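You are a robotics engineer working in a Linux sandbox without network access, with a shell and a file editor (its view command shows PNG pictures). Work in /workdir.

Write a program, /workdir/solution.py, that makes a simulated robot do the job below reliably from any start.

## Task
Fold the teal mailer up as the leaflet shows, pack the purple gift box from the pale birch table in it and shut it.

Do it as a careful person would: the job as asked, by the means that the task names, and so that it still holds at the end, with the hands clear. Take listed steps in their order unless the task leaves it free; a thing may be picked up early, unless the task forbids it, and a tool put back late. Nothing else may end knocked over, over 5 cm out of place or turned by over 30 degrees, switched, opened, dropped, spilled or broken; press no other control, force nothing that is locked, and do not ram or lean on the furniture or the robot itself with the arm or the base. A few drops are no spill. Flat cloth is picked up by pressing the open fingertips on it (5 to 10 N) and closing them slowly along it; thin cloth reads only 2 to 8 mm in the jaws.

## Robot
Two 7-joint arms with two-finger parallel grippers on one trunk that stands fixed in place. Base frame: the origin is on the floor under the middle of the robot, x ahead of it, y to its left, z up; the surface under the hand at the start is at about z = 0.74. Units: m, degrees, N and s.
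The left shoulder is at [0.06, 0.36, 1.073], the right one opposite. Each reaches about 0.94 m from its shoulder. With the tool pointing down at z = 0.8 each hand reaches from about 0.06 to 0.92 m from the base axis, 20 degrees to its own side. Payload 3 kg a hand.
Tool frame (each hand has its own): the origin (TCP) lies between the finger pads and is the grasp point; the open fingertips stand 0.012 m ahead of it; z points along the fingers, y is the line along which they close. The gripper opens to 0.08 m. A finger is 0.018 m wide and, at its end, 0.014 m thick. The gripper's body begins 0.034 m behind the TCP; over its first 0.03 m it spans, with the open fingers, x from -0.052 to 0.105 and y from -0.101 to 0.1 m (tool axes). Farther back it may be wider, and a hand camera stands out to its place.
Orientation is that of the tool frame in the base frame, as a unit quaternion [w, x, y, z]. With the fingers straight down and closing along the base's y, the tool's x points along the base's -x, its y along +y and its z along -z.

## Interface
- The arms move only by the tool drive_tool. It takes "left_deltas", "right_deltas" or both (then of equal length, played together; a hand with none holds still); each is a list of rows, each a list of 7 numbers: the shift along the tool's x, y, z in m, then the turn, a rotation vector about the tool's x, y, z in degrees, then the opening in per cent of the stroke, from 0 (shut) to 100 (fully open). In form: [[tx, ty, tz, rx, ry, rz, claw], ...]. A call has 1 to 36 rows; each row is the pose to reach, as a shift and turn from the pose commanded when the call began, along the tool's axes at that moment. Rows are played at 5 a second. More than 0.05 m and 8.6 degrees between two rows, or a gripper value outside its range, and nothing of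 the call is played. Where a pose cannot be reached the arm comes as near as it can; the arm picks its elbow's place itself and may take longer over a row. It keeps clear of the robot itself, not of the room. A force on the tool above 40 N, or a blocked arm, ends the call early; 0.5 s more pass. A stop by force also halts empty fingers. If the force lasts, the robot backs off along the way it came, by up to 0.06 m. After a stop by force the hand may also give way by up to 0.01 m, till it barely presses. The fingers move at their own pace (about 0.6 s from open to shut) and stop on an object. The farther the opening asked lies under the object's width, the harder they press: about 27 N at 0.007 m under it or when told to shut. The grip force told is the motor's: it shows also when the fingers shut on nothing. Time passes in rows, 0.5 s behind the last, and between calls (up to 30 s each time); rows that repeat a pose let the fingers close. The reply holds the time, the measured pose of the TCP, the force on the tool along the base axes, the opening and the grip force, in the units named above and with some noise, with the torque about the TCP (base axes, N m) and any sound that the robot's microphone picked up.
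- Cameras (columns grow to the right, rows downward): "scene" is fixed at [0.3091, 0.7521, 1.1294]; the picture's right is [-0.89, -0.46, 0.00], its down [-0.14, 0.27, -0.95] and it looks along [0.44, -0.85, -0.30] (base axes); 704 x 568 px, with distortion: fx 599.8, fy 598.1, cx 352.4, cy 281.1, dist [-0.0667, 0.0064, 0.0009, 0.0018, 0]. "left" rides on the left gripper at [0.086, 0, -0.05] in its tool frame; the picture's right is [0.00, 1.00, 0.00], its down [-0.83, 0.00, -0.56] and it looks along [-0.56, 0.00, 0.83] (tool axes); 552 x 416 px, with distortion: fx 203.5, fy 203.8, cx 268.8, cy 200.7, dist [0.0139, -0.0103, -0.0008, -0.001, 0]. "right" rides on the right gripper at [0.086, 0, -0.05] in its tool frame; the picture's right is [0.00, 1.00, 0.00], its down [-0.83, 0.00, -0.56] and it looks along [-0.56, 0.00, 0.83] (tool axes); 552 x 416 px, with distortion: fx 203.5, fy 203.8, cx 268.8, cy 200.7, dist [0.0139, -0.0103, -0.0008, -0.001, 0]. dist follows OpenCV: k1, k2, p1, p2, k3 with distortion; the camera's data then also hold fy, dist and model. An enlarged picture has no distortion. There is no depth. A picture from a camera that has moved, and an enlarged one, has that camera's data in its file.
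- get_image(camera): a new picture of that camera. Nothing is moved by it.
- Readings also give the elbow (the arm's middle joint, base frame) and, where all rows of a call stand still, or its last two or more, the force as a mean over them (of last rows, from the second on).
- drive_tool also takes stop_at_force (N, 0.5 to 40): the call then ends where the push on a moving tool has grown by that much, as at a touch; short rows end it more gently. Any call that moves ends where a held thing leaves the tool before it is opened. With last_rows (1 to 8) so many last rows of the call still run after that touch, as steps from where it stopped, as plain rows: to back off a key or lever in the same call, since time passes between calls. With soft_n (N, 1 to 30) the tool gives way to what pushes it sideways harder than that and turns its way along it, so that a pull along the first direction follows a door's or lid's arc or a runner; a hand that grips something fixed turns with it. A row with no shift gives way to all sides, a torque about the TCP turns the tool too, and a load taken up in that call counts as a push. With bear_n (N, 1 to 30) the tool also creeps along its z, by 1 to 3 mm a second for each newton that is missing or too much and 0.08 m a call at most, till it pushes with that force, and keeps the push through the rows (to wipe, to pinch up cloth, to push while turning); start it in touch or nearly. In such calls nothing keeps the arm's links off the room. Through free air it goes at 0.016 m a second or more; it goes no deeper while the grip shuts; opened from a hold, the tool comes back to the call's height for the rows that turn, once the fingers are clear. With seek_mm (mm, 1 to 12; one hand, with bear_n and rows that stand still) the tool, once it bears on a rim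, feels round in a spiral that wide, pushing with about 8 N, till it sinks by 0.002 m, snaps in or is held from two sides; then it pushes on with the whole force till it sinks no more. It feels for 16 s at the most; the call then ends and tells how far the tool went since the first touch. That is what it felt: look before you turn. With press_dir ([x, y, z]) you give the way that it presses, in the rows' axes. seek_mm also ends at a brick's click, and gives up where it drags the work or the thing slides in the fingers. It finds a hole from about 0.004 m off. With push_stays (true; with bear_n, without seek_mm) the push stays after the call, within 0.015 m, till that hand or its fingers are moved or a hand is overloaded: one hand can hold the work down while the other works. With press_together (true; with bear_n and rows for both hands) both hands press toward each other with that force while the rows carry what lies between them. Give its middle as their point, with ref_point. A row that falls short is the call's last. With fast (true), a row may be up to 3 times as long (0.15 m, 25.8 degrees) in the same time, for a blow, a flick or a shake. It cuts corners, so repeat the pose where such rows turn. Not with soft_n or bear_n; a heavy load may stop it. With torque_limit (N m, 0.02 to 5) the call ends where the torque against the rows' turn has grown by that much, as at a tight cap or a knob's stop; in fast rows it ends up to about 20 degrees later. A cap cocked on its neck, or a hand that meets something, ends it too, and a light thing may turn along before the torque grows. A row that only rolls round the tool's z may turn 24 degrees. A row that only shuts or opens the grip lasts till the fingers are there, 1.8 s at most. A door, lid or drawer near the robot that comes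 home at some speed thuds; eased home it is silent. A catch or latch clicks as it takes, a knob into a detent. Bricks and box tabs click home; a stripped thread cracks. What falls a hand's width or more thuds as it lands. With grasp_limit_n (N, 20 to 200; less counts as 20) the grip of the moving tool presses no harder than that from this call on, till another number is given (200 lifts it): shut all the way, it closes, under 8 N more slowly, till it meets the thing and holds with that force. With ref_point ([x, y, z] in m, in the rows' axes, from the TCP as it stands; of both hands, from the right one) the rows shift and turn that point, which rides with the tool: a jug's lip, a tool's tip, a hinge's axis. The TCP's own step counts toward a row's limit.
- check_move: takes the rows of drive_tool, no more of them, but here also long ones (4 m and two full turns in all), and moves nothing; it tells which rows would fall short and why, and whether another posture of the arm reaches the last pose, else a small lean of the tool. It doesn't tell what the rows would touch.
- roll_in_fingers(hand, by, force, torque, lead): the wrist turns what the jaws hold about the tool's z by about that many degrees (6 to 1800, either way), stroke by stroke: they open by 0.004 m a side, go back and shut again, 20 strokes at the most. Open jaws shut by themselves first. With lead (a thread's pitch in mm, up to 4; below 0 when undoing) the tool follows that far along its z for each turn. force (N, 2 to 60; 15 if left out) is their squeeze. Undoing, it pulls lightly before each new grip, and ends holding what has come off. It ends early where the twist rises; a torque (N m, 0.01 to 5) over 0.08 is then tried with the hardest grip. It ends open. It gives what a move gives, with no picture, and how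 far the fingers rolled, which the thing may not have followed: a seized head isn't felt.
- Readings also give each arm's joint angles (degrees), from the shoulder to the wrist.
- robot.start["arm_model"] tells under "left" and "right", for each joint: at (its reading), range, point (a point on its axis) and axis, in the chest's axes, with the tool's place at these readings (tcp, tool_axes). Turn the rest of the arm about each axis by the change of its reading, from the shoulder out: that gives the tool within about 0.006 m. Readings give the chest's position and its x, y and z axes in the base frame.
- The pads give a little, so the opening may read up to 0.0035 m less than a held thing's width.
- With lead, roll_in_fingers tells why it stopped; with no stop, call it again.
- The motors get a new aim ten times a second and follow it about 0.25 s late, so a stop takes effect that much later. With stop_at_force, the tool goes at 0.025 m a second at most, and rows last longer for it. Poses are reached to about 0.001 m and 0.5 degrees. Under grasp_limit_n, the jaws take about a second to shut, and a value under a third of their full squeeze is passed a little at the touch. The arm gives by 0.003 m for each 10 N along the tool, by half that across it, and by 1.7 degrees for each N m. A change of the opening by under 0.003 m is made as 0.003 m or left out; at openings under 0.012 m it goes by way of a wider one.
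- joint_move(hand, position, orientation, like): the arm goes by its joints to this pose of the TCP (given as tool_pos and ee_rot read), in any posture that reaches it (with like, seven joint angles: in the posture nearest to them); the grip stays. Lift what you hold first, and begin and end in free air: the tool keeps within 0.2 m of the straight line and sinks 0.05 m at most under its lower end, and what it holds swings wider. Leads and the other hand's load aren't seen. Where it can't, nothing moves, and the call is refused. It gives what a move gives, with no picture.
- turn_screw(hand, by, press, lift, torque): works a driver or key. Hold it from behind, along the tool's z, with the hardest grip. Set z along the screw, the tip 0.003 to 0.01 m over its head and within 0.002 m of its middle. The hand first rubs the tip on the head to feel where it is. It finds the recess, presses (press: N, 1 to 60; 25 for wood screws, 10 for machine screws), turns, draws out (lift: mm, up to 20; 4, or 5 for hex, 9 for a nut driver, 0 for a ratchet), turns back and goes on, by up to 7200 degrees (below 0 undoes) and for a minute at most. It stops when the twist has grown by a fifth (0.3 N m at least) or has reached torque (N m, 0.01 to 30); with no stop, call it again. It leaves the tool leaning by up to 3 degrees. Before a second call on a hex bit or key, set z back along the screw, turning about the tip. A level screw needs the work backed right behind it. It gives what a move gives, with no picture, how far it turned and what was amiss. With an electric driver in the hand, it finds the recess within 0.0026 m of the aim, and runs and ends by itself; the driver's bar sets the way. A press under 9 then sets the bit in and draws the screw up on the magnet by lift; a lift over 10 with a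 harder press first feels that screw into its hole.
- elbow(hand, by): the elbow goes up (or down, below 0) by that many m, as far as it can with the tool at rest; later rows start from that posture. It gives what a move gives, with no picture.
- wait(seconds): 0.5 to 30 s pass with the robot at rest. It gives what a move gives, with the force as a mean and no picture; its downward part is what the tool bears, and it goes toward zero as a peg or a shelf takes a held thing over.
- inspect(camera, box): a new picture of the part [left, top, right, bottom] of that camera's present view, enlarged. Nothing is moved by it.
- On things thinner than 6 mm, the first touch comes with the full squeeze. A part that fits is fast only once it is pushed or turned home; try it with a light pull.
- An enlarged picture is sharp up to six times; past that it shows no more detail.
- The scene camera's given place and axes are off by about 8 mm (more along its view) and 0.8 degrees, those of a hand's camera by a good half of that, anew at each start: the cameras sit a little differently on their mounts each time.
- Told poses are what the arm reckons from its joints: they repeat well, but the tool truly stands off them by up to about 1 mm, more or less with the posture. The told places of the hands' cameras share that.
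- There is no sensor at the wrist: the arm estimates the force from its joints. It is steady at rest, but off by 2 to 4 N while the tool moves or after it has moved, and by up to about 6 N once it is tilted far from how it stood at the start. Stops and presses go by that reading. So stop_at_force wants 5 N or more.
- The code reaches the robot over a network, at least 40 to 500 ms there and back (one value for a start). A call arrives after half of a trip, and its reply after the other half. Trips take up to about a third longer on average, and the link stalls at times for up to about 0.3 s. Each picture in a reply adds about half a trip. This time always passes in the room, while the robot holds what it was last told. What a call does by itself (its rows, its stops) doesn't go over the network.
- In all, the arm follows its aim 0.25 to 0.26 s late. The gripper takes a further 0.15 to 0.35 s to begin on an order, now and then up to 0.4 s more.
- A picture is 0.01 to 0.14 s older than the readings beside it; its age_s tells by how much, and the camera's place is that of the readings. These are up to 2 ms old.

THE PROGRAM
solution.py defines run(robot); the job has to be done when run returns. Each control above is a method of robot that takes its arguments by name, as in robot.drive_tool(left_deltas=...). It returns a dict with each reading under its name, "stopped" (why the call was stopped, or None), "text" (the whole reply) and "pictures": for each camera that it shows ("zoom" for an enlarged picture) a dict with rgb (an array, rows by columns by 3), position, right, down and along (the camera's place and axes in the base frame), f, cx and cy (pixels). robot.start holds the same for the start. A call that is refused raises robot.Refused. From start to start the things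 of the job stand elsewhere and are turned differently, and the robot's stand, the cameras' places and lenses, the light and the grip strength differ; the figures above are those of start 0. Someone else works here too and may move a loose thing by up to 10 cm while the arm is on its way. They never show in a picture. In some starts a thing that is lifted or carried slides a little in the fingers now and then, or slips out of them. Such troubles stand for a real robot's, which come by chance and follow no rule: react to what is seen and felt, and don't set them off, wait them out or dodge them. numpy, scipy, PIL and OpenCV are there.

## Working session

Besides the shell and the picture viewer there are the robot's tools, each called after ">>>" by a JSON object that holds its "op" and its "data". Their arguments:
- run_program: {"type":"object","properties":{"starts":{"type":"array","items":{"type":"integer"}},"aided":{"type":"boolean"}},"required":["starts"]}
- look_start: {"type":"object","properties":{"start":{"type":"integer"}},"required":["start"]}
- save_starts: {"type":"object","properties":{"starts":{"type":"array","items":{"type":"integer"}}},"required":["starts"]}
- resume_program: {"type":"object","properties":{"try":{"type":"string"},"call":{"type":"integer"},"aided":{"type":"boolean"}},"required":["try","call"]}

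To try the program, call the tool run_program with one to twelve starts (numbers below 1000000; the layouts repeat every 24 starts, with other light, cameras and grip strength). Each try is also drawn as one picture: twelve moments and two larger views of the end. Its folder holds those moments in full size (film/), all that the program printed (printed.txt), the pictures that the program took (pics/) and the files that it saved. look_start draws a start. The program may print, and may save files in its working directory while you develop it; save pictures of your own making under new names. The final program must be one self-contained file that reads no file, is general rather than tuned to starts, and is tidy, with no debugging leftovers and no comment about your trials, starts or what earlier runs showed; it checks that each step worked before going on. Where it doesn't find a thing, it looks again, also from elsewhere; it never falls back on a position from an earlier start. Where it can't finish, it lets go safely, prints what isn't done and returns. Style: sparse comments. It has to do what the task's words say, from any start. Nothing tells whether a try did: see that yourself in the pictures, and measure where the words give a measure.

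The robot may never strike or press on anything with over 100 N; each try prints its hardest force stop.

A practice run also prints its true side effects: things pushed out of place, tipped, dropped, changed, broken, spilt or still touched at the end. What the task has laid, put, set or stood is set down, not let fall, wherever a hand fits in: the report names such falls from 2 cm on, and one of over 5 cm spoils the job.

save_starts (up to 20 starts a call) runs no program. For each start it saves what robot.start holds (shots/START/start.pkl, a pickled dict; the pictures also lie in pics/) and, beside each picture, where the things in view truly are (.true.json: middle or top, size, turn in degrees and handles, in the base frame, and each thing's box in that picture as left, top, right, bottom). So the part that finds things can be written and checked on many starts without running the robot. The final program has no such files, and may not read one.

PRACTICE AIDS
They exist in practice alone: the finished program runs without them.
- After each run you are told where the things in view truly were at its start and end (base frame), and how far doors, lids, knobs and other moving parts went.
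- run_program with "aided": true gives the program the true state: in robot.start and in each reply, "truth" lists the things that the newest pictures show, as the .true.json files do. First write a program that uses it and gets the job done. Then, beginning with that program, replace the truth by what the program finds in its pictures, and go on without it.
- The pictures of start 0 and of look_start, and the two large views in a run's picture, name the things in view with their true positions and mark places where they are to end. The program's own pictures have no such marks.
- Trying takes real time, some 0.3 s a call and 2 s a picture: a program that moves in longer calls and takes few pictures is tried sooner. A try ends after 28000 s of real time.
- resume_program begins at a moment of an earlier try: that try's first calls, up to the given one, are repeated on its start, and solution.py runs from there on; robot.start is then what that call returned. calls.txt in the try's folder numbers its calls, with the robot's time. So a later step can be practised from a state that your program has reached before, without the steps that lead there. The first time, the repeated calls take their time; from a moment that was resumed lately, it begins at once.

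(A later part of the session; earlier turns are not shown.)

```bash
cd /workdir; cat dev/lib0.py dev/lib1.py dev/lib2.py dev/lib3.py
```

```text
import numpy as np, time
from PIL import Image
from scipy.spatial.transform import Rotation as Rot, Slerp
np.set_printoptions(precision=4, suppress=True, linewidth=200)
H = ('left', 'right')
import builtins
_log = open('log.txt', 'w')
say = builtins.print
def print(*a): builtins.print(*a, file=_log, flush=True)
def q2R(q): return Rot.from_quat([q[1], q[2], q[3], q[0]]).as_matrix()
def rv(v): return Rot.from_rotvec(np.radians(v)).as_matrix()
def unit(v): v = np.asarray(v, float); return v / np.linalg.norm(v)
def frame(z, x):
    z = unit(z); x = np.asarray(x, float); x = unit(x - z * (x @ z))
    return np.column_stack([x, np.cross(z, x), z])
DOWN = frame([0, 0, -1], [-1, 0, 0])
class Bot:
    def __init__(s, robot):
        s.r = robot; s.last = robot.start; s.cmd = {}; s.grip = {}; s.n = 0; s.loud = False
        for h in H: s.sync(h); s.grip[h] = min(100, 100 * robot.start[h + '_width'] / 0.08)
    def pose(s, h): return np.array(s.last[h + '_tool_pos']), q2R(s.last[h + '_ee_rot'])
    def sync(s, h): s.cmd[h] = s.pose(h)
    def F(s, h): return np.array(s.last[h + '_wrist_force'])
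    def line(s, h, way, v=0.04, w=8.0):
        p0, R0 = s.cmd[h]; g0 = s.grip[h]; rows = []
        for item in way:
            p, R, g = (list(item) + [None, None])[:3]
            p = p0 if p is None else np.asarray(p, float); R = R0 if R is None else R; g = g0 if g is None else g
            d = Rot.from_matrix(R0.T @ R).as_rotvec()
            n = max(1, int(np.ceil(max(np.linalg.norm(p - p0) / v, np.degrees(np.linalg.norm(d)) / w) - 1e-6)))
            for i in range(1, n + 1):
                t = i / n
                rows.append((p0 + t * (p - p0), R0 @ Rot.from_rotvec(t * d).as_matrix(), g))
            p0, R0, g0 = p, R, g
        return rows
    def play(s, rows, **kw):
        n = max(len(r) for r in rows.values())
        rows = {h: r + [r[-1]] * (n - len(r)) for h, r in rows.items()}
        for k in range(0, n, 36):
            a = {}
            for h, r in rows.items():
                p0, R0 = s.cmd[h]
                a[h + '_deltas'] = [[*map(float, R0.T @ (p - p0)), *map(float, np.degrees(Rot.from_matrix(R0.T @ R).as_rotvec())), float(g)] for p, R, g in r[k:k + 36]]
            t = time.time()
            s.last = s.r.drive_tool(**a, **kw); s.n += 1
            for h, r in rows.items():
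                p, R, g = r[k:k + 36][-1]; s.cmd[h] = (p, R); s.grip[h] = g
            short = 'out of reach' in s.last['text']
            if s.last['stopped'] or 'bear_n' in kw or short:
                for h in rows: s.sync(h)
            print(f"#{s.n} t={s.last['time_s']} ", *[f"{h[0]} p={s.pose(h)[0]} err={1000*(s.pose(h)[0]-rows[h][min(n-1,k+35)][0]).round(4)} ang={np.degrees(Rot.from_matrix(s.pose(h)[1]@rows[h][min(n-1,k+35)][1].T).as_rotvec()).round(1)} F={s.F(h)} M={s.last[h+'_moment']} w={s.last[h+'_width']} g={s.last[h+'_finger_force']} q={np.round(s.last[h+'_joint angles']).astype(int)} e={np.round(s.last[h+'_elbow'],2)}" for h in rows])
            extra = [l for l in s.last['text'].split('\n') if not l.startswith(('left_', 'right_', 'time_s', 'chest', 'left joints', 'right joints', 'stops so far'))]
            if extra: print('   >', ' | '.join(extra)[:500])
            if any('sound' in e or 'click' in e for e in extra): say('   >', ' | '.join(extra)[:200])
            if short or (s.last['stopped'] and 'stop_at_force' not in kw): raise SystemError(' | '.join(extra)[:300])
            if s.last['stopped']: return False
        return True
    def go(s, h, *way, v=0.04, w=8.0, **kw): return s.play({h: s.line(h, way, v, w)}, **kw)
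    def both(s, lw, rw, v=0.04, w=8.0, **kw): return s.play({'left': s.line('left', lw, v, w), 'right': s.line('right', rw, v, w)}, **kw)
    def snap(s, cam, name, box=None):
        r = s.r.inspect(camera=cam, box=[int(b) for b in box]) if box is not None else s.r.get_image(camera=cam)
        p = r['pictures']['zoom' if box is not None else cam]
        Image.fromarray(np.asarray(p['rgb']).astype(np.uint8)).save(name + '.png')
        s.tr = r.get('truth'); return p
    def angles(s, tr=None):
        tr = tr or s.tr or []
        (say if s.loud else print)('   ANG', {t['name'].replace('teal mailer ', ''): t['now'] for t in tr if 'now' in t and abs(t['now']) > 0.4}, [(t['centre'], t['yaw'], t['tilt']) for t in tr if t['name'] == 'teal mailer'], 'seen', len(tr))
def project(p, P):
    d = np.asarray(P) - p['position']; w = d @ p['along']
    return np.array([p['cx'] + p['f'] * (d @ p['right']) / w, p['cy'] + p['f'] * (d @ p['down']) / w])
def zoom_at(b, cam, P, half, name):
    p = b.r.start['pictures']['scene'] if cam == 'scene' and 'scene' in b.r.start.get('pictures', {}) else b.r.get_image(camera=cam)['pictures'][cam]
    u, v = project(p, P); h, w = p['rgb'].shape[:2]; hv = half * h / w
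    u = np.clip(u, half, w - half); v = np.clip(v, hv, h - hv)
    return b.snap(cam, name, [u - half, v - hv, u + half, v + hv])
def mailer(tr):
    m = [t for t in tr if t['name'] == 'teal mailer'][0]
    Rm = rv([0, 0, m['yaw']]); c = np.array([*m['centre'][:2], 0.74])
    return c, Rm
def look(b, name, P=None, half=110):
    if P is None: P = [0.6, 0.05, 0.77]
    zoom_at(b, 'scene', P, half, name); b.angles()

def run(robot):
    try: main(robot)
    except SystemError as e: say('ABORT', e)
def ang(b, name=None):
    d = {}
    for cam in ('scene', 'right', 'left'):
        b.snap(cam, 'x'); d.update({t['name'].replace('teal mailer ', ''): t['now'] for t in b.tr if 'now' in t})
        if name in d: return d[name]
    return d if name is None else None
Z = np.array([0, 0, 1.0])
def where(b):
    for cam in ('scene', 'right', 'left'):
        b.snap(cam, 'x')
        if any(t['name'] == 'teal mailer' for t in b.tr): return mailer(b.tr)
def allang(b, cams=('scene', 'right', 'left')):
    d = {}; c = None
    for cam in cams:
        b.snap(cam, 'x'); d.update({t['name'].replace('teal mailer ', ''): t['now'] for t in b.tr if 'now' in t})
        for t in b.tr:
            if t['name'] == 'teal mailer': c = (t['centre'], t['yaw'], t['tilt'])
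    return ' '.join(f"{''.join(w[0] for w in k.split())}={v:.0f}" for k, v in sorted(d.items()) if abs(v) > 1), c
from scipy.optimize import fsolve
def yaw_of(M): return np.degrees(np.arctan2(M[1, 0], M[0, 0]))
def wrap(a): return (a + 180) % 360 - 180
def sind(a): return np.sin(np.radians(a))
def cosd(a): return np.cos(np.radians(a))
RH = {'left': frame([0, -0.15, -1], [0, 1, 0]), 'right': frame([0, 0.15, -1], [0, -1, 0])}
def stroke(b, c, M, pts, d, dpsi, ctr=(0, 0), dz=0.003):
    P = {h: c + M @ np.array([*q, 0]) for h, q in pts.items()}; z0 = 0.0152; o = c + M @ [*ctr, 0]
    b.play({h: b.line(h, [(P[h] + Z * 0.05, RH[h], 0), (P[h] + Z * (z0 + 0.003),)]) for h in pts})
    b.play({h: b.line(h, [(P[h] + Z * (z0 - dz),)], v=0.002) for h in pts})
    n = int((np.linalg.norm(d) + (abs(np.radians(dpsi)) * max(np.linalg.norm(P[h] - o) for h in pts))) / 0.008) + 1
    b.play({h: [(o + np.array([*d, 0]) * t + rv([0, 0, dpsi * t]) @ (P[h] - o) + Z * (z0 - dz), RH[h], 0) for t in np.arange(1, n + 1) / n] + b.line(h, []) for h in pts})
    b.play({h: b.line(h, [(b.cmd[h][0] + Z * 0.04,)]) for h in pts})
def lowest(R, w):
    return min((R @ [sx * 0.009, sy * (w / 2 + 0.0135), 0.012])[2] for sx in (-1, 1) for sy in (-1, 1))
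def press_pose(P, R, w):
    """fingertips' lowest edge at P"""
    p = P - R @ [0.009 * -np.sign(round(R[2, 0], 3)), 0, 0.012]; p[2] = P[2] - lowest(R, w)
    return p
def push_pose(o, u, A, lean, L, r, over=0.008, g=0):
    """finger side behind a flap hinged at o, flat along u, raised by A"""
    R = frame(-Z - u * np.tan(np.radians(lean)), u); d = u * cosd(A) + Z * sind(A); n = u * sind(A) - Z * cosd(A)
    e = o + d * L + R[:, 2] * over if A + lean <= 90 else o + d * r + n * 0.001
    return e + R @ [0.009, 0, -0.012], R, g
PAIRS = [((-0.156, 0), (0.156, 0)), ((0, 0.213), (0, -0.074))]
def place(b, ct, yt, tol=0.004, n=14):
    for i in range(n):
        c, M = where(b); y = yaw_of(M); e = wrap(yt - y); say('  place', c[:2], round(y, 1))
        ctr = np.array([0, 0.055, 0]); d = (np.array([*ct, 0.74]) + rv([0, 0, yt]) @ ctr - c - M @ ctr)[:2]
        if abs(e) < 2 and np.linalg.norm(np.array(ct) - c[:2]) < tol: return c, M
        dpsi = np.clip(e / 0.78, -42, 42)
        if abs(e) > 30: d = d + [0.08, 0]
        d = d * min(1.15, (0.04 if abs(e) > 30 else 0.1) / np.linalg.norm(d))
        Mm = M @ rv([0, 0, dpsi * 0.5])
        pr = max(PAIRS, key=lambda q: abs((Mm @ unit([q[0][0] - q[1][0], q[0][1] - q[1][1], 0]))[1]))
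        pr = sorted(pr, key=lambda q: -(Mm @ [*q, 0])[1]); pts = {}
        for h, q in zip(H, pr):
            q = np.array([*q, 0.]); mv = M.T @ [*d, 0] + np.radians(dpsi) * np.cross(Z, q - ctr)
            pts[h] = (q - 0.1 * mv)[:2]
        try: stroke(b, c, M, pts, d, dpsi, ctr[:2])
        except SystemError as e:
            say('stop', e); b.play({h: b.line(h, [(b.cmd[h][0] + Z * 0.04, None, 0)]) for h in H})
    return where(b)
def edge_pose(R, local, P, g=0):
    """tool pose that puts the tool point `local` at P"""
    return P - R @ np.asarray(local, float), R, g
HAND = {1: 'right', -1: 'left'}
def leaning(l, lean):
    l = unit(l); return frame(-Z * cosd(lean) - l * sind(lean), l)
def top(p, z=0.97): return np.array([p[0], p[1], max(z, p[2])])
def fly(b, h, p, R, g): return [(top(b.cmd[h][0]),), (top(p), R, g), (p,)]
def park(b, hands=H):
    b.play({h: b.line(h, fly(b, h, np.array([0.5, 0.36 if h == 'left' else -0.3, 0.97]), RH[h], None)) for h in hands})
def carry(b, c, M, ct, yt, via=None):
    h = 'left'; g = np.array([0.03, -0.052, 0.027]); Rg = frame(-Z, [-1, 0, 0]); ct = np.array([*ct, 0.74]); Mt = rv([0, 0, yt])
    b.go(h, *fly(b, h, c + M @ g + Z * 0.05, M @ Rg, 45), (c + M @ g,))
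    b.go(h, (None, None, 0)); say('pinch', b.last['left_width'])
    way = [(np.array([*via, 0.74]) + M @ g + Z * 0.001, M @ Rg)] if via is not None else []
    b.go(h, *way, (ct + Mt @ g + Z * 0.001, Mt @ Rg), v=0.015, w=6)
    b.go(h, (ct + Mt @ g,), (None, None, 45), (None,), (None,), (None,), (None,), (ct + Mt @ g + Z * 0.09,))
def hold_flap(b, c, M, sx, press=0.004):
    R = leaning(M @ [sx, 0, 0], 10); p = press_pose(c + M @ [sx * 0.15, 0, 0.002], R, 0.05); h = HAND[sx]
    return fly(b, h, p + Z * 0.004, R, 62), [(p - Z * press,)]
def ear_pose(c, M, sx, sy, B, phi, gap=0.0, h=0.015, r=0.036, lean=22):
    ex = np.array([sx, 0, 0.]); up = np.array([0, sy * cosd(B), sind(B)]); inn = np.array([0, -sy * sind(B), cosd(B)]); fw = np.array([0, -sy, 0.])
    P = np.array([sx * 0.0835, sy * 0.051, 0.001]) + h * up + r * (cosd(phi) * ex + sind(phi) * inn) + (0.001 + gap) * (sind(phi) * ex - cosd(phi) * inn)
    ph = np.clip(phi - 25, -10, 85 if sy > 0 else 65)
    R = leaning(cosd(ph) * ex + sind(ph) * fw, lean); s = np.sign(R[:, 1] @ (cosd(ph) * fw - sind(ph) * ex))
    return c + M @ (P - R @ [-0.009, s * 0.0135, 0.012]), M @ R, 0
def fold_ear(b, c, M, sx, sy, B, most=155):
    h = HAND[sx]; at = lambda phi, gap=0, hh=None: ear_pose(c, M, sx, sy, B, phi, gap, hh or np.interp(phi, [95, most], [0.021, 0.0105])); out = M @ [sx, 0, 0]
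    p, R, g = at(-8, 0.004)
    b.go(h, (p + out * 0.04 + Z * 0.07, R, 0), (p + out * 0.015 + Z * 0.02,), (p,))
    b.play({h: [at(a) for a in np.linspace(-8, most, 28)]}); say(' top', allang(b, ('scene',))[0])
    b.play({h: [at(a, 0, 0.0105) for a in np.linspace(most, 70, 12)]})
    b.go(h, (b.cmd[h][0] + out * 0.02 + Z * 0.02,), (b.cmd[h][0] + out * 0.05 + Z * 0.07,))

def d2(a): return np.array([cosd(a), 0, sind(a)])
def side_pose(c, M, sx, A, roll, lean, w, s=0.036, y=-0.005, gap=0.0):
    """inner finger on the side flap; outer wall raised by A, inner wall rolled by roll"""
    H3 = np.array([0.0857, y, 0.001]) + 0.0441 * d2(A) + 0.0047 * d2(A + roll / 2); g = A + roll; n = d2(g - 90)
    zt = d2(270 - lean); across = d2(-lean)
    if g + lean <= 90: corner = H3 + 0.043 * d2(g) + 0.008 * zt + gap * across
    else: corner = H3 + s * d2(g) + (0.001 + gap) * n
    p = corner + across * (w / 2 + (0.0135 if g + lean <= 180 else 0)) - 0.012 * zt
    m = np.array([sx, 1, 1]); return c + M @ (p * m), M @ frame(zt * m, [0, -1, 0]), w / 0.0008
def fold_side(b, c, M, sx):
    h = HAND[sx]; w = 0.03; at = lambda *a, **k: side_pose(c, M, sx, *a, w=w, **k); out = M @ [sx, 0, 0]
    p, R, g = at(0, 0, 25, gap=0.003)
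    b.go(h, *fly(b, h, p + out * 0.025 - Z * 0.004, R, g), (p - Z * 0.004,))
    b.play({h: [at(a, 0, 25) for a in np.linspace(0, 30, 9)]}); say(' 30', b.F(h), *allang(b))
    b.play({h: [at(a, 0, 25) for a in np.linspace(30, 90, 13)]}); say(' 90', b.F(h), *allang(b))
    b.play({h: [at(90, r, np.interp(r, [0, 70], [25, 15])) for r in np.linspace(0, 74, 12)]}); say(' r74', b.F(h), *allang(b)); look(b, 's1', c + Z * 0.04, 100)
    b.play({h: [at(90, r, np.interp(r, [76, 130], [15, 0]), s=np.interp(r, [76, 115, 140], [0.0225, 0.026, 0.035])) for r in np.linspace(76, 140, 12)]}); say(' r140', b.F(h), *allang(b)); look(b, 's2', c + Z * 0.04, 100)
    b.go(HAND[-sx], (b.cmd[HAND[-sx]][0] + Z * 0.03,))
    p = c + M @ [sx * 0.0833, -0.005, 0.024]
    b.play({h: [(b.cmd[h][0] + (p - b.cmd[h][0]) * t, b.cmd[h][1], g * (1 - t)) for t in np.linspace(0, 1, 7)] + [(p, b.cmd[h][1], 0)] * 4}); say(' shut', b.last[h + '_width'], b.F(h), *allang(b))
def table_edge(robot):
    xs = [t['centre'][0] for t in robot.start['truth'] if t['name'] == 'gift box']
    for x in xs:
        if min(abs(x - v) for v in (0.69, 0.74, 0.79, 0.84)) < 0.0006 and xs.count(x) > 1: return x - 0.21
def fold_front(b, c, M, stops=(152,)):
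    W = lambda x, y, z: c + M @ np.array([x, y, z])
    Rl = leaning(M @ [0, 1, 0], 20); pl = press_pose(W(0.03, 0.035, 0.002), Rl, 0.05)
    o = W(-0.055, -0.051, 0.001); u = M @ [0, -1, 0]
    at = lambda A: push_pose(o, u, A, np.interp(A, [20, 60], [25, 10]), 0.044, 0.036)
    p, R, g = at(0)
    b.both([(pl + Z * 0.05, Rl, 62), (pl + Z * 0.004,)], [(p + u * 0.02 + Z * 0.08, R, 0), (p + u * 0.02 - Z * 0.004,)])
    b.both([(pl - Z * 0.006,)], [(p + u * 0.002 - Z * 0.004,)], v=0.0025)
    prev = 0
    for A in stops:
        b.play({'right': [at(a) for a in np.linspace(prev, A, int((A - prev) / 6) + 2)]}); s = (A, b.F('right'), allang(b, ('scene', 'right'))[0])
        b.play({'right': [at(a) for a in np.arange(A, 70, -10)]}); prev = 75; say(*s, '->', allang(b, ('scene', 'right'))[0])
    b.both([(b.cmd['left'][0] + Z * 0.03,), (b.cmd['left'][0] + [0, 0.15, 0.1],)], [(b.cmd['right'][0] + Z * 0.1,)])
def elbows(b, z=1.22):
    for h in H:
        d = z - b.last[h + '_elbow'][2]
        if abs(d) > 0.02: b.last = b.r.elbow(hand=h, by=float(d))
    say('elbows', b.last['left_elbow'], b.last['right_elbow'])
def fold_back(b, c, M, stops=(150, 156, 162)):
    W = lambda x, y, z: c + M @ np.array([x, y, z])
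    Rr = leaning(M @ [0, -1, 0], 20); pr = press_pose(W(0.03, -0.02, 0.002), Rr, 0.05)
    o = W(-0.05, 0.051, 0.001); u = M @ [0, 1, 0]
    at = lambda A, lean, r: push_pose(o, u, A, lean, 0.181, r)
    p, R, g = at(0, 25, 0)
    b.both([(p + u * 0.02 + Z * 0.08, R, 0), (p + u * 0.02 - Z * 0.004,)], [(pr + Z * 0.09, Rr, 62), (pr + Z * 0.004,)])
    b.both([(p + u * 0.002 - Z * 0.004,)], [(pr - Z * 0.006,)], v=0.0025)
    b.play({'left': [at(a, 25, 0) for a in np.linspace(0, 15, 6)] + [at(a, 25, 0.173) for a in np.linspace(20, 95, 16)] + [at(a, 25, 0.173) for a in np.linspace(88, 30, 7)]})
    R = leaning(u, 45)
    arc = lambda A, r: o + r * (u * cosd(A) + Z * sind(A)) + 0.001 * (u * sind(A) - Z * cosd(A))
    blk = lambda A: edge_pose(R, (-0.052, 0, -0.046), arc(A, 0.108)); tip = lambda A: edge_pose(R, (-0.009, 0, 0.012), arc(A, 0.038))
    b.go('left', (b.cmd['left'][0] + u * 0.05,), (blk(35)[0] + u * 0.09, R), (blk(35)[0] + u * 0.03, R))
    b.go('left', blk(35), v=0.008)
    b.play({'left': [blk(a) for a in np.linspace(35, 80, 12)]}); prev = 82
    for A in stops:
        b.play({'left': [tip(a) for a in np.linspace(prev, A, int((A - prev) / 4) + 2)]}); prev = A
        say(A, b.F('left'), b.F('right'), allang(b)[0])
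        if np.linalg.norm(b.F('left')) > 29: break
    b.play({'left': [tip(a) for a in np.arange(prev, 65, -10)]})
    b.go('left', (b.cmd['left'][0] + u * 0.08 + Z * 0.02,), (b.cmd['left'][0] + u * 0.22 + Z * 0.12, RH['left']))
    b.go('right', (b.cmd['right'][0] + Z * 0.03,), (b.cmd['right'][0] + Z * 0.08 - u * 0.02,), (b.cmd['right'][0] + Z * 0.15 - u * 0.15,))
    say(*allang(b))
def hold_ears(b, c, M, sx, lean=35):
    h = HAND[sx]; R = leaning(M @ [sx, 0, 0], lean); at = lambda z: c + M @ [sx * 0.087, 0, z] - R @ [0, 0, 0.012]
    b.go(h, *fly(b, h, at(0.056), R, 100))
    b.go(h, (at(0.046),), v=0.002)
    b.play({h: [(at(z), R, w / 0.0008) for z, w in zip(np.linspace(0.045, 0.038, 8), np.linspace(0.077, 0.054, 8))]}); say('held', b.F(h), *allang(b))
def hold_base(b, c, M, sx, x=0.04, y=-0.002):
    h = HAND[sx]; R = M @ leaning([0, -1, 0], 0); p = c + M @ [sx * x, y, 0.014]
    b.go(h, *fly(b, h, p + Z * 0.004, R, 22)); b.go(h, (p - Z * 0.004,), v=0.002)
def raise_side(b, c, M, sx):
    h = HAND[sx]; R = leaning([sx, -0.15, 0], 40)
    def at(A, r):
        q = np.array([0.0857, -0.043, 0.001]) + r * d2(A) + 0.001 * d2(A - 90)
        return c + M @ (q * [sx, 1, 1] - R @ [-0.009, 0, 0.012]), M @ R, 0
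    p, Rw, g = at(-11, 0.083); out = M @ [sx, 0, 0]
    b.go(h, *fly(b, h, p + out * 0.03, Rw, 0), (p,))
    path = lambda a0, a1, n: [at(a, np.interp(a, [0, 90], [0.082, 0.087])) for a in np.linspace(a0, a1, n)]
    b.play({h: path(-11, 45, 14)})
    b.play({h: path(45, 96, 12)})
    b.play({h: path(96, 30, 10)})
    b.go(h, (b.cmd[h][0] + out * 0.04,), (b.cmd[h][0] + out * 0.05 + Z * 0.1,)); say(' free', *allang(b))
def wall_grip(c, M, sx, lean, w, x=0.0833, z=0.02):
    m = np.array([sx, 1, 1]); return c + M @ [sx * x, -0.005, z], M @ frame(d2(270 - lean) * m, [0, -1, 0]), w / 0.0008
def roll_side(b, c, M, sx):
    h = HAND[sx]; w = 0.03; at = lambda *a, **k: side_pose(c, M, sx, *a, w=w, **k); out = M @ [sx, 0, 0]
    rep = lambda s: say(s, b.last[h + '_width'], b.F(h), *allang(b, (h,)))
    def tip(A):
        zt = d2(240); corner = np.array([0.0857, -0.005, 0.001]) + 0.085 * d2(A) + 0.001 * d2(A - 90); m = np.array([sx, 1, 1])
        return c + M @ ((corner + d2(-30) * (w / 2 + 0.0135) - 0.012 * zt) * m), M @ frame(zt * m, [0, -1, 0]), w / 0.0008
    p, R, g = tip(33)
    b.go(h, *fly(b, h, p + out * 0.025, R, g), (p,))
    b.play({h: [tip(a) for a in np.linspace(33, 90, 12)] + [at(90, r, np.interp(r, [0, 70], [30, 15])) for r in np.linspace(0, 74, 11)]
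        + [at(90, r, np.interp(r, [76, 130], [15, 0]), s=np.interp(r, [76, 115, 140], [0.0225, 0.026, 0.035])) for r in np.linspace(76, 140, 12)]}); rep('r140')
    b.play({h: [wall_grip(c, M, sx, -10 * t, 0.03 - 0.008 * t, 0.072 + 0.005 * t, 0.032 - 0.008 * t) for t in np.linspace(0, 1, 5)]
        + [wall_grip(c, M, sx, -10, 0.022 - 0.008 * t, 0.077 + 0.003 * t, 0.024 - 0.004 * t) for t in np.linspace(0, 1, 5)] + [wall_grip(c, M, sx, -10, 0, 0.082, 0.02)] * 5}); rep('shut')
    for k in range(3):
        b.go(h, wall_grip(c, M, sx, 12, 0, 0.0833, 0.021), wall_grip(c, M, sx, -5, 0, 0.0833, 0.019), w=3); rep('rock')
        if 'click' in b.last['text']: break
    b.go(h, wall_grip(c, M, sx, 0, 0.03, z=0.021), *[(None,)] * 4, wall_grip(c, M, sx, 0, 0.03, z=0.08))
def hold_wall(b, c, M, sx, lean=35):
    h = HAND[sx]; R = leaning(M @ [sx, -0.3, 0], lean); at = lambda z: c + M @ [sx * 0.0867, -0.005, z] - R @ [0, 0, 0.012]
    b.go(h, *fly(b, h, at(0.051), R, 0)); b.go(h, (at(0.0425),), v=0.002); say('held', b.F(h))
WIDE = [-83, 51, 98, 137, -57, 68, 50]
def rest(b, hands=H):
    home = {h: np.array([0.52, 0.28 if h == 'left' else -0.28, 0.97]) for h in hands}
    b.play({h: b.line(h, [(top(b.cmd[h][0]),), (home[h], DOWN)]) for h in hands})
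    for h in hands:
        if np.abs(np.array(b.last[h + '_joint angles']) - WIDE).max() > 15:
            print('posture', h, b.last[h + '_joint angles'])
            b.last = b.r.joint_move(hand=h, position=home[h].tolist(), orientation=[0, 0, 1, 0], like=WIDE); b.sync(h)
            print('   ->', b.last[h + '_joint angles'], b.last[h + '_elbow'], b.last[h + '_tool_pos'], b.last['time_s'])
def lid_axes(M, a): return M @ [0, -sind(a), cosd(a)], M @ [0, -cosd(a), -sind(a)]
LID = np.array([0, 0.0516, 0.0445])
def lid_now(b):
    d = {}
    for cam in ('scene', 'right', 'left'):
        b.snap(cam, 'x'); d.update({t['name'].replace('teal mailer ', ''): t['now'] for t in b.tr if 'now' in t})
    return d['lid'] - 0.8
def crease(b, h, o, u, n, R, L):
    rep = lambda s: say(s, b.last[h + "_width"], b.F(h), " ".join(w for w in allang(b)[0].split() if w.split("=")[0] in ("l","llw","rlw","tf")), where(b)[0][:2])
    lead = R @ [-0.009 * np.sign(R[:, 0] @ u), 0, 0.012]
    def at(phi, gap=0.0):
        r = np.interp(phi, [0, 60, 90, 90.01, 150], [L - 0.009, L - 0.006, L, L - 0.0135, L - 0.008])
        tip = r * np.array([cosd(phi), sind(phi)]) + (0.001 + gap) * np.array([sind(phi), -cosd(phi)])
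        pad = tip[1] - (0.0135 if phi <= 90 else 0); w = 0.024 if phi <= 90 else max(pad + 0.002, 0.013)
        return o + u * tip[0] + n * (pad - w / 2) - lead, R, w / 0.0008
    p, _, g = at(0, 0.008)
    b.go(h, *(fly(b, h, p + u * 0.03, R, g) if np.linalg.norm(b.cmd[h][0] - p) > 0.075 else [(p + u * 0.03, R, g)]), (p,))
    b.play({h: [at(0, 0.004)] + [at(a) for a in np.linspace(0, 30, 6)]}); rep(30)
    b.play({h: [at(a) for a in np.linspace(30, 90, 10)]}); rep(90)
    b.play({h: [at(a) for a in np.linspace(95, 150, 10)]}); rep(150)
    p = o - u * (L - 0.006) + n * 0.002 - lead
    b.go(h, (p, R, 0), *[(None,)] * 5); rep('shut')
    return p
def fold_wing(b, c, M, sx, a, release=True):
    h = HAND[sx]; e, n = lid_axes(M, a); u = M @ [sx, 0, 0]; R = frame(-u * sind(65) - e * cosd(65), u)
    p = crease(b, h, c + M @ (LID + [sx * 0.078, 0, 0]) + e * 0.058, u, n, R, 0.035)
    if release:
        b.go(h, (p + n * 0.015, R, 50), (p + n * 0.02 + u * 0.02, R, 60), (p + n * 0.02 + u * 0.06,), v=0.005); say('free', *allang(b))
def fold_tuck(b, c, M, a):
    ex = M @ [1, 0, 0]; o = c + M @ LID
    def side(a, g=0, out=0.0):
        e, n = lid_axes(M, a); return o - ex * (0.0815 + out) + e * 0.066, frame(ex * sind(70) - e * cosd(70), -ex), g
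    b.go('left', *fly(b, 'left', *side(a, 60, 0.06)), side(a, 60)); b.go('left', side(a), *[(None,)] * 5); say('lid', b.last['left_width'], b.F('left'), *allang(b))
    b.play({'left': [side(t) for t in np.r_[np.linspace(a, 20, 12), np.linspace(20, 0, 5)]]}); say('up', b.F('left'), *allang(b))
    e, n = lid_axes(M, 0); R = frame(-e * cosd(8) - ex * sind(8), ex)
    q = crease(b, 'right', o + e * 0.0995 - ex * 0.01, e, n, R, 0.038)
    b.go('right', (q + n * 0.015, R, 50), (q + n * 0.02 + e * 0.02, R, 60), (q + n * 0.02 + e * 0.06,), v=0.005); say('free', *allang(b))
    b.go('left', side(0, 40), *[(None,)] * 3, side(0, 40, 0.06))
```

```bash
cd /workdir; cat dev/lib4.py; for i in 22 23 24 25 26 27 28 29 30; do echo "#### e$i"; cat dev/e$i.py; done
```

```text
def short(b, keys=("l", "llw", "rlw", "tf")):
    a, c = allang(b)
    return " ".join(w for w in a.split() if w.split("=")[0] in keys), c
def crease(b, h, o, u, n, R, L, near=False):
    rep = lambda s: say(s, b.last[h + '_width'], b.F(h), *short(b))
    lead = R @ [-0.009 * np.sign(R[:, 0] @ u), 0, 0.012]
    def at(uu, pad, w): return o + u * uu + n * (pad - w / 2) - lead, R, w / 0.0008
    k = L / 0.035; w = 0.034; T = 0.0135
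    p, _, g = at(L - 0.010, -0.011 - T, w)
    b.go(h, *([(p + u * 0.03, R, g)] if near else fly(b, h, p + u * 0.03, R, g)), (None,), (p,)); rep('at')
    b.go(h, at(L - 0.010, -0.004 - T, w), at(L - 0.010, 0.016 * k - T, w), at(0.018 * k, 0.031 * k - T, w), v=0.004); rep('fw')
    b.go(h, at(0.008, L + 0.003 - T, w), at(0, L + 0.002 - T, w), v=0.004); rep(90)
    rows = []
    for phi in np.linspace(95, 150, 10):
        r = np.interp(phi, [90, 150], [L - 0.0115, L - 0.008]); pad = r * sind(phi) + 0.001
        rows.append(at(r * cosd(phi), pad, pad + np.interp(phi, [100, 140], [0.0105, 0.002])))
    b.play({h: rows}); rep(150)
    b.go(h, at(-(L - 0.006), 0.002, 0), *[(None,)] * 5); rep('shut')
def let_go(b, h, u, n):
    p, R = b.cmd[h]
    b.go(h, (p + n * 0.015, R, 50), (p + n * 0.02 + u * 0.02, R, 60), (p + n * 0.02 + u * 0.06,), v=0.005)
def wing(b, c, M, sx, a):
    h = HAND[sx]; e, n = lid_axes(M, a); u = M @ [sx, 0, 0]
    crease(b, h, c + M @ (LID + [sx * 0.078, 0, 0]) + e * (0.05 if sx > 0 else 0.055), u, n, frame(-u * sind(66) - e * cosd(66), -sx * u), 0.035)
def roll_lid(b, h, c, M, a0, a1):
    p, R = b.cmd[h]; o = c + M @ LID; ex = M @ [1, 0, 0]
    b.play({h: [(o + rv(ex * t) @ (p - o), rv(ex * t) @ R, 0) for t in np.linspace(0, a1 - a0, 9)]})
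def hold_wall(b, c, M, sx, lean=35, y=-0.012, yaw=0.3, x=0.0867, press=0.006):
    h = HAND[sx]; R = leaning(M @ [sx, -yaw, 0], lean); at = lambda z: c + M @ [sx * x, y, z] - R @ [0, 0, 0.012]
    b.go(h, *fly(b, h, at(0.053), R, 0), (None,)); b.go(h, (at(0.047 - press),), v=0.002); say('held', b.F(h))
def squeeze(b, h, o, u, n, R, L, phi0, near=False):
    rep = lambda s: say(s, b.last[h + '_width'], b.F(h), *short(b))
    lead = R @ [-0.009 * np.sign(R[:, 0] @ u), 0, 0.012]
    def at(uu, pad, w): return o + u * uu + n * (pad - w / 2) - lead, R, w / 0.0008
    edge = lambda phi, gap=0: at(L * cosd(phi) + 0.001 + gap, L * sind(phi) - np.interp(phi, [25, 90], [0.008, 0.0105]), 0.034)
    b.go(h, edge(phi0, 0.025), (None,), edge(phi0, 0.006), v=0.01)
    b.play({h: [edge(phi0, 0.003)] + [edge(a) for a in np.linspace(phi0, 55, 7)]}); rep(55)
    b.play({h: [edge(a) for a in np.linspace(55, 90, 7)]}); rep(90)
    rows = []
    for phi in np.linspace(95, 150, 10):
        r = np.interp(phi, [90, 150], [L - 0.0105, L - 0.008]); pad = r * sind(phi) + 0.001
        rows.append(at(r * cosd(phi), pad, pad + np.interp(phi, [100, 140], [0.009, 0.002])))
    b.play({h: rows}); rep(150)
    b.go(h, at(-(L - 0.006), 0.002, 0), *[(None,)] * 5); rep('shut')
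def wing(b, c, M, sx, a):
    h = HAND[sx]; e, n = lid_axes(M, a); u = M @ [sx, 0, 0]; o = c + M @ (LID + [sx * 0.078, 0, 0])
    def pinch(be, g, r=0.028):
        d = u * cosd(be) + n * sind(be); return o + e * 0.062 + d * r, frame(-d * sind(75) - e * cosd(75), -d), g
    b.go(h, *fly(b, h, *pinch(0, 50, 0.07)), (None,), pinch(0, 50)); b.go(h, pinch(0, 0), *[(None,)] * 4); say('pinch', b.last[h + '_width'], b.F(h), *short(b))
    b.play({h: [pinch(t, 0) for t in np.linspace(0, 48, 10)]}); say('turned', b.F(h), *short(b))
    b.play({h: [pinch(t, 0) for t in np.linspace(48, 27, 5)] + [pinch(27, 25)] * 4 + [pinch(27, 25, r) for r in (0.04, 0.055, 0.07)]}); say('free', *short(b))
    squeeze(b, h, o + e * 0.058, u, n, frame(-u * sind(66) - e * cosd(66), -u), 0.035, 25)
def prebend(b, c, M, a):
    e, n = lid_axes(M, a)
    def pinch(sx, be, g, r=0.028):
        u = M @ [sx, 0, 0]; d = u * cosd(be) + n * sind(be)
        return c + M @ (LID + [sx * 0.078, 0, 0]) + e * 0.062 + d * r, frame(-d * sind(75) - e * cosd(75), -d), g
    S = (-1, 1)
    b.play({HAND[s]: b.line(HAND[s], fly(b, HAND[s], *pinch(s, 0, 50, 0.07))) for s in S})
    b.play({HAND[s]: b.line(HAND[s], [pinch(s, 0, 50), (None,), pinch(s, 0, 0)] + [(None,)] * 4, v=0.015) for s in S}); say('pinch', b.last['left_width'], b.last['right_width'], *short(b))
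    b.play({HAND[s]: [pinch(s, t, 0) for t in np.linspace(0, 52, 10)] for s in S}); say('turned', b.F('left'), b.F('right'), *short(b))
    b.play({HAND[s]: [pinch(s, t, 0) for t in np.linspace(52, 25, 5)] + [pinch(s, 25, 25)] * 4 + [pinch(s, 25, 25, r) for r in (0.04, 0.055, 0.07)] for s in S}); say('free', *short(b))
def squeeze(b, c, M, sx, a):
    h = HAND[sx]; e, n = lid_axes(M, a); u = M @ [sx, 0, 0]; o = c + M @ (LID + [sx * 0.078, 0, 0]) + e * 0.047; L = 0.035
    R = frame(-u * sind(66) - e * cosd(66), -u)
    rep = lambda s: say(s, b.last[h + '_width'], b.F(h), *short(b))
    lead = R @ [0.009, 0, 0.012]
    def at(uu, pad, w=0.034): return o + u * uu + n * (pad - w / 2) - lead, R, w / 0.0008
    b.go(h, *fly(b, h, *at(0.06, 0.003)), (None,), at(0.04, 0.003))
    b.go(h, at(0.029, 0.004), at(0.021, 0.015), v=0.003); rep(55)
    b.go(h, at(0.012, 0.0215), at(0.001, 0.0245), v=0.004); rep(90)
    rows = []
    for phi in np.linspace(95, 150, 10):
        r = np.interp(phi, [90, 150], [L - 0.0105, L - 0.008]); pad = r * sind(phi) + 0.001
        rows.append(at(r * cosd(phi), pad, pad + np.interp(phi, [100, 140], [0.009, 0.002])))
    b.play({h: rows}); rep(150)
    b.go(h, at(-(L - 0.006), 0.002, 0), *[(None,)] * 5); rep('shut')
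def tuck(b, c, M, hold=0):
    h = 'right'; e, n = lid_axes(M, 0); ex = M @ [1, 0, 0]; o = c + M @ LID + e * 0.0995 - ex * 0.015; L = 0.038; T = 0.0135
    R = frame(-e * cosd(15) - ex * sind(15), ex); lead = R @ [0.009, 0, 0.012]
    rep = lambda s: say(s, b.last[h + '_width'], b.F(h), *short(b))
    def at(uu, pad, w=0.03): return o + e * uu + n * (pad - w / 2) - lead, R, w / 0.0008
    b.go(h, *fly(b, h, *at(0.06, -0.011 - T)), (None,), at(L - 0.010, -0.011 - T))
    b.go(h, at(L - 0.010, -0.004 - T), at(L - 0.010, 0.014 - T), at(0.02, 0.03 - T), at(0.008, L + 0.001 - T), at(-0.003, L + 0.001 - T), v=0.004); rep(95)
    let_go(b, 'left', -ex, n); rep('left off')
    rows = []
    for phi in np.linspace(100, 150, 10):
        r = np.interp(phi, [90, 150], [L - 0.0125, L - 0.008]); pad = r * sind(phi) + 0.001
        rows.append(at(r * cosd(phi), pad, pad + 0.002))
    b.play({h: rows}); rep(150)
    for t in hold:
        b.go(h, at(-(L - 0.006), 0.002, 0), *[(None,)] * 5); rep('shut')
        if t: b.last = b.r.wait(seconds=t)
        b.go(h, at(-0.015, 0.025, 0.027), at(0.005, 0.028, 0.03), v=0.005); say('after', t, *short(b))
        if t != hold[-1]: b.play({h: rows})
    b.go(h, at(0.05, 0.028))
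def gift(b):
    for cam in ('scene', 'right', 'left'):
        b.snap(cam, 'x'); g = [t for t in b.tr if t['name'] == 'gift box' and abs(abs(t['yaw']) - 4) > 1.5]
        if g: return g[0]
def pack(b, c, M, g):
    h = 'right'
    for k in range(2):
        gx = rv([0, 0, g['yaw']])[:, 0]; gx = gx if gx @ [-0.3, -1, 0] > 0 else -gx; R = frame(-Z, gx); p = np.array([*g['centre'][:2], 0.74 + 0.025])
        b.go(h, *(fly(b, h, p + Z * 0.03, R, 95) if k == 0 else [(p + Z * 0.03, R)])); g = gift(b); say(g['centre'])
    b.go(h, (p,), v=0.01); b.go(h, (None, None, 0), *[(None,)] * 6, grasp_limit_n=20); say('grip', b.last['right_width'], b.last['right_finger_force'])
    b.go(h, (p + Z * 0.06,))
    hold_wall(b, c, M, -1, lean=40, y=-0.02, press=0.007); say(*short(b))
    R = frame(-Z, M @ [1, 0, 0]); at = lambda y, z: (c + M @ [0, y, 0.027 + z], R)
    rep = lambda s: say(s, b.last[h + '_width'], b.F(h), b.F('left'), *short(b))
    b.go(h, (top(p, 0.88),), at(-0.10, 0.11), at(-0.09, 0.052)); rep('front')
    b.go(h, at(-0.04, 0.052), v=0.008); rep('mid')
    b.go(h, at(0, 0.052), v=0.008); rep('over'); look(b, 'p0', c + Z * 0.06, 110)
    for z in (0.03, 0.012, 0.006, 0.003, 0.001):
        b.go(h, at(0, z), v=0.004); rep(z)
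    look(b, 'p1', c + Z * 0.06, 110)
    b.go(h, (None, None, 68), *[(None,)] * 4, grasp_limit_n=200); rep('open')
    b.go(h, at(0, 0.04), at(-0.04, 0.052), at(-0.09, 0.06), v=0.008); rep('out'); say(gift(b))
    rest(b); look(b, 'p2', c + Z * 0.06, 110); say(*allang(b))
def close(b, c, M, a0):
    h = 'right'; Y = M @ [0, 1, 0]; o = c + M @ (LID + [0.02, 0, 0])
    d = lambda a: -Y * sind(a) + Z * cosd(a)
    rep = lambda s: say(s, b.last[h + '_width'], b.F(h), b.F('left'), *short(b), 'click' in b.last['text'])
    def pose(P, lean, w):
        across = d(90 + lean); return P + across * w / 2 + d(lean) * 0.012, frame(-d(lean), M @ [1, 0, 0]), w / 0.0008
    def on_lid(a, r): return o + d(a) * r + d(a - 90) * (0.001 + (0.0995 - r) * np.tan(np.radians(max(-a, 0))))
    def both(a, psi, rt):
        Pr = on_lid(a, 0.07); Pf = o + d(a) * 0.0995 + d(a + psi) * rt + d(a + psi - 90) * 0.001; v = Pf - Pr
        return pose(Pr, np.degrees(np.arctan2(-v[2], -v @ Y)), np.linalg.norm(v))
    hold_wall(b, c, M, -1, lean=45, y=-0.015, yaw=0, x=0.089, press=0.008); rep('held')
    p, R, g = pose(on_lid(a0, 0.088) + Y * 0.015, 0, 0.075)
    b.go(h, *fly(b, h, p, R, g), (None,)); rep('at')
    for a1, a2 in ((a0, 0), (0, 30), (30, 60)):
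        b.play({h: [pose(on_lid(a, np.interp(a, [10, 45], [0.088, 0.07])), np.interp(a, [30, 60], [0, -5]), 0.075) for a in np.linspace(a1, a2, 9)]}); rep(a2)
    b.play({h: [pose(on_lid(60, 0.07), -5, w) for w in np.linspace(0.075, 0.05, 7)]}); rep('near')
    b.play({h: [both(np.interp(t, [60, 110], [60, 62]), t, 0.026) for t in np.linspace(56, 110, 14)]}); rep('tucked'); look(b, 'c0', c + Z * 0.06, 110)
    b.play({h: [both(a, 108, np.interp(a, [62, 73], [0.026, 0.019])) for a in np.linspace(62, 73, 8)]}); rep('in')
    b.play({h: [pose(on_lid(np.interp(t, [0, 1], [73, 80]), 0.07), 22 - 22 * t, 0.03 + 0.03 * t) for t in np.linspace(0, 1, 8)]}); rep('open'); look(b, 'c1', c + Z * 0.06, 110)
    for a in (85, 88, 90, 92, 94):
        b.go(h, pose(on_lid(a, 0.07), 0, 0.06), v=0.002); rep(a)
    rest(b); look(b, 'c2', c + Z * 0.06, 110); say(*allang(b))
#### e22
def hold_ears(b, c, M, sx, lean=35):
    h = HAND[sx]; R = leaning(M @ [sx, 0, 0], lean); at = lambda z: c + M @ [sx * 0.087, 0, z] - R @ [0, 0, 0.012]
    b.go(h, *fly(b, h, at(0.056), R, 100))
    b.go(h, (at(0.046),), v=0.002); say('touch', b.F(h), *allang(b))
    b.play({h: [(at(z), R, w / 0.0008) for z, w in zip(np.linspace(0.045, 0.038, 8), np.linspace(0.077, 0.054, 8))]}); say('held', b.F(h), *allang(b))
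def main(robot):
    b = Bot(robot); c, M = where(b)
    hold_ears(b, c, M, -1); look(b, 's0', c + Z * 0.04, 110)
    sx = 1; h = HAND[sx]; w = 0.03; at = lambda *a, **k: side_pose(c, M, sx, *a, w=w, **k); out = M @ [sx, 0, 0]
    p, R, g = at(0, 0, 25, gap=0.003)
    b.go(h, *fly(b, h, p + out * 0.025 - Z * 0.004, R, g), (p - Z * 0.004,))
    b.play({h: [at(a, 0, 25) for a in np.linspace(0, 30, 9)]}); say(' 30', b.F(h), *allang(b))
    b.play({h: [at(a, 0, 25) for a in np.linspace(30, 90, 13)]}); say(' 90', b.F(h), *allang(b))
    b.play({h: [at(90, r, np.interp(r, [0, 70], [25, 15])) for r in np.linspace(0, 74, 12)]}); say(' r74', b.F(h), *allang(b)); look(b, 's1', c + Z * 0.04, 100)
    b.play({h: [at(90, r, np.interp(r, [76, 130], [15, 0]), s=np.interp(r, [76, 115, 140], [0.0225, 0.026, 0.035])) for r in np.linspace(76, 140, 12)]}); say(' r140', b.F(h), *allang(b)); look(b, 's2', c + Z * 0.04, 100)
    p = c + M @ [sx * 0.0833, -0.005, 0.024]
    b.play({h: [(b.cmd[h][0] + (p - b.cmd[h][0]) * t, b.cmd[h][1], g * (1 - t)) for t in np.linspace(0, 1, 7)] + [(p, b.cmd[h][1], 0)] * 4}); say(' shut', b.last[h + '_width'], b.F(h), *allang(b))
    b.go('right', (None, None, 40), *[(None,)] * 4, (b.cmd['right'][0] + Z * 0.06,)); park(b); say(*allang(b)); look(b, 's3', c + Z * 0.04, 100)
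#### e23
def main(robot):
    b = Bot(robot); c, M = where(b); rest(b)
    hold_base(b, c, M, -1); say(*allang(b))
    raise_side(b, c, M, 1)
    hold_ears(b, c, M, -1); say('MARK', b.last['time_s']); look(b, 's0', c + Z * 0.04, 110)
    roll_side(b, c, M, 1)
    b.go('right', (None, None, 40), *[(None,)] * 4, (b.cmd['right'][0] + Z * 0.06,)); park(b); say(*allang(b)); look(b, 's3', c + Z * 0.04, 100)
#### e24
def wall_grip(c, M, sx, lean, w, x=0.0833, z=0.02):
    m = np.array([sx, 1, 1]); return c + M @ [sx * x, -0.005, z], M @ frame(d2(270 - lean) * m, [0, -1, 0]), w / 0.0008
def main(robot):
    b = Bot(robot); c, M = where(b); sx = 1; h = 'right'
    rep = lambda s: say(s, b.last[h + '_width'], b.last[h + '_finger_force'], b.F(h), (1000 * (b.pose(h)[0] - b.cmd[h][0])).round(1), *allang(b, ('right',)))
    b.play({h: [wall_grip(c, M, sx, -10 * t, 0.03 - 0.008 * t, 0.072 + 0.005 * t, 0.032 - 0.008 * t) for t in np.linspace(0, 1, 5)]}); rep('a'); b.snap('right', 'a')
    b.play({h: [wall_grip(c, M, sx, -10, 0.022 - 0.008 * t, 0.077 + 0.003 * t, 0.024 - 0.004 * t) for t in np.linspace(0, 1, 5)]}); rep('b')
    b.play({h: [wall_grip(c, M, sx, -10, 0, 0.082, 0.02)] * 5}); rep('c'); b.snap('right', 'c')
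    for l in (-5, 0, 5, 10, 15):
        b.go(h, wall_grip(c, M, sx, l, 0, 0.0833, 0.021), w=2); rep(l)
    b.snap('right', 'd')
    b.go(h, wall_grip(c, M, sx, 0, 0, 0.0833, 0.02), w=2); rep('back')
    b.go(h, (None, None, 16), *[(None,)] * 4); rep('open');  b.snap('right', 'e')
#### e25
def main(robot):
    b = Bot(robot); c, M = where(b)
    carry(b, c, M, (0.515, 0.06), -82); rest(b); c, M = where(b); say(*allang(b))
    hold_base(b, c, M, 1); raise_side(b, c, M, -1); hold_wall(b, c, M, 1); roll_side(b, c, M, -1); rest(b); say(*allang(b)); look(b, 's3', c + Z * 0.04, 100)
#### e26
def main(robot):
    b = Bot(robot); c, M = where(b); a = lid_now(b)
    fold_tuck(b, c, M, a); rest(b); look(b, 'w0', c + Z * 0.06, 110)
    for sx in (1, -1):
        c, M = where(b); a = lid_now(b)
        hold_base(b, c, M, -sx, y=-0.025); fold_wing(b, c, M, sx, a); rest(b); look(b, f'w{sx+2}', c + Z * 0.06, 110)
#### e27
def main(robot):
    b = Bot(robot); c, M = where(b); prebend(b, c, M, lid_now(b)); rest(b)
    for sx in (1, -1):
        c, M = where(b); a = lid_now(b)
        hold_base(b, c, M, -sx, x=0.03, y=-0.022)
        squeeze(b, c, M, sx, a); e, n = lid_axes(M, a)
        if sx == 1: let_go(b, 'right', M @ [1, 0, 0], n); rest(b)
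    rest(b, ['right']); roll_lid(b, 'left', c, M, a, 0); say('up', b.F('left'), *short(b))
    e, n = lid_axes(M, 0); ex = M @ [1, 0, 0]
    crease(b, 'right', c + M @ LID + e * 0.0995 - ex * 0.015, e, n, frame(-e * cosd(15) - ex * sind(15), ex), 0.038)
    let_go(b, 'right', e, n); say('free', *short(b))
    let_go(b, 'left', -ex, n); rest(b); say('free', *allang(b)); look(b, 'w2', c + Z * 0.06, 110)
#### e28
def main(robot):
    b = Bot(robot); b.grip['left'] = 20; c, M = np.array([0.559, 0.06, 0.74]), rv([0, 0, -91]); sx = -1; a = -28.5
    h = HAND[sx]; e, n = lid_axes(M, a); u = M @ [sx, 0, 0]; o = c + M @ (LID + [sx * 0.078, 0, 0]) + e * 0.047; L = 0.035
    R = frame(-u * sind(66) - e * cosd(66), -u); lead = R @ [0.009, 0, 0.012]
    def at(uu, pad, w=0.034): return o + u * uu + n * (pad - w / 2) - lead, R, w / 0.0008
    rows = []
    for phi in np.linspace(95, 150, 10):
        r = np.interp(phi, [90, 150], [L - 0.0105, L - 0.008]); pad = r * sind(phi) + 0.001
        rows.append(at(r * cosd(phi), pad, pad + np.interp(phi, [100, 140], [0.009, 0.002])))
    A = lambda: allang(b, ('left',))[0].split('llw=')[1].split()[0]
    for k, ts in ((9, []), (9, [10]), (9, [30]), (10, []), (10, [5]), (10, [10]), (10, [30]), (10, [30, 30, 30]), (10, [30] * 8)):
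        if k == 10: b.go(h, at(-(L - 0.006), 0.002, 0), *[(None,)] * 3)
        for t in ts: b.last = b.r.wait(seconds=t)
        m = A(); b.play({h: rows[::-1] + [at(0.01, 0.0245)]}); r = A(); b.last = b.r.wait(seconds=20); say(k, sum(ts), m, r, A())
        b.play({h: rows})
#### e29
def main(robot):
    b = Bot(robot); c, M = where(b); pack(b, c, M, gift(b))
#### e30
def main(robot):
    b = Bot(robot); c, M = where(b); close(b, c, M, lid_now(b))
```

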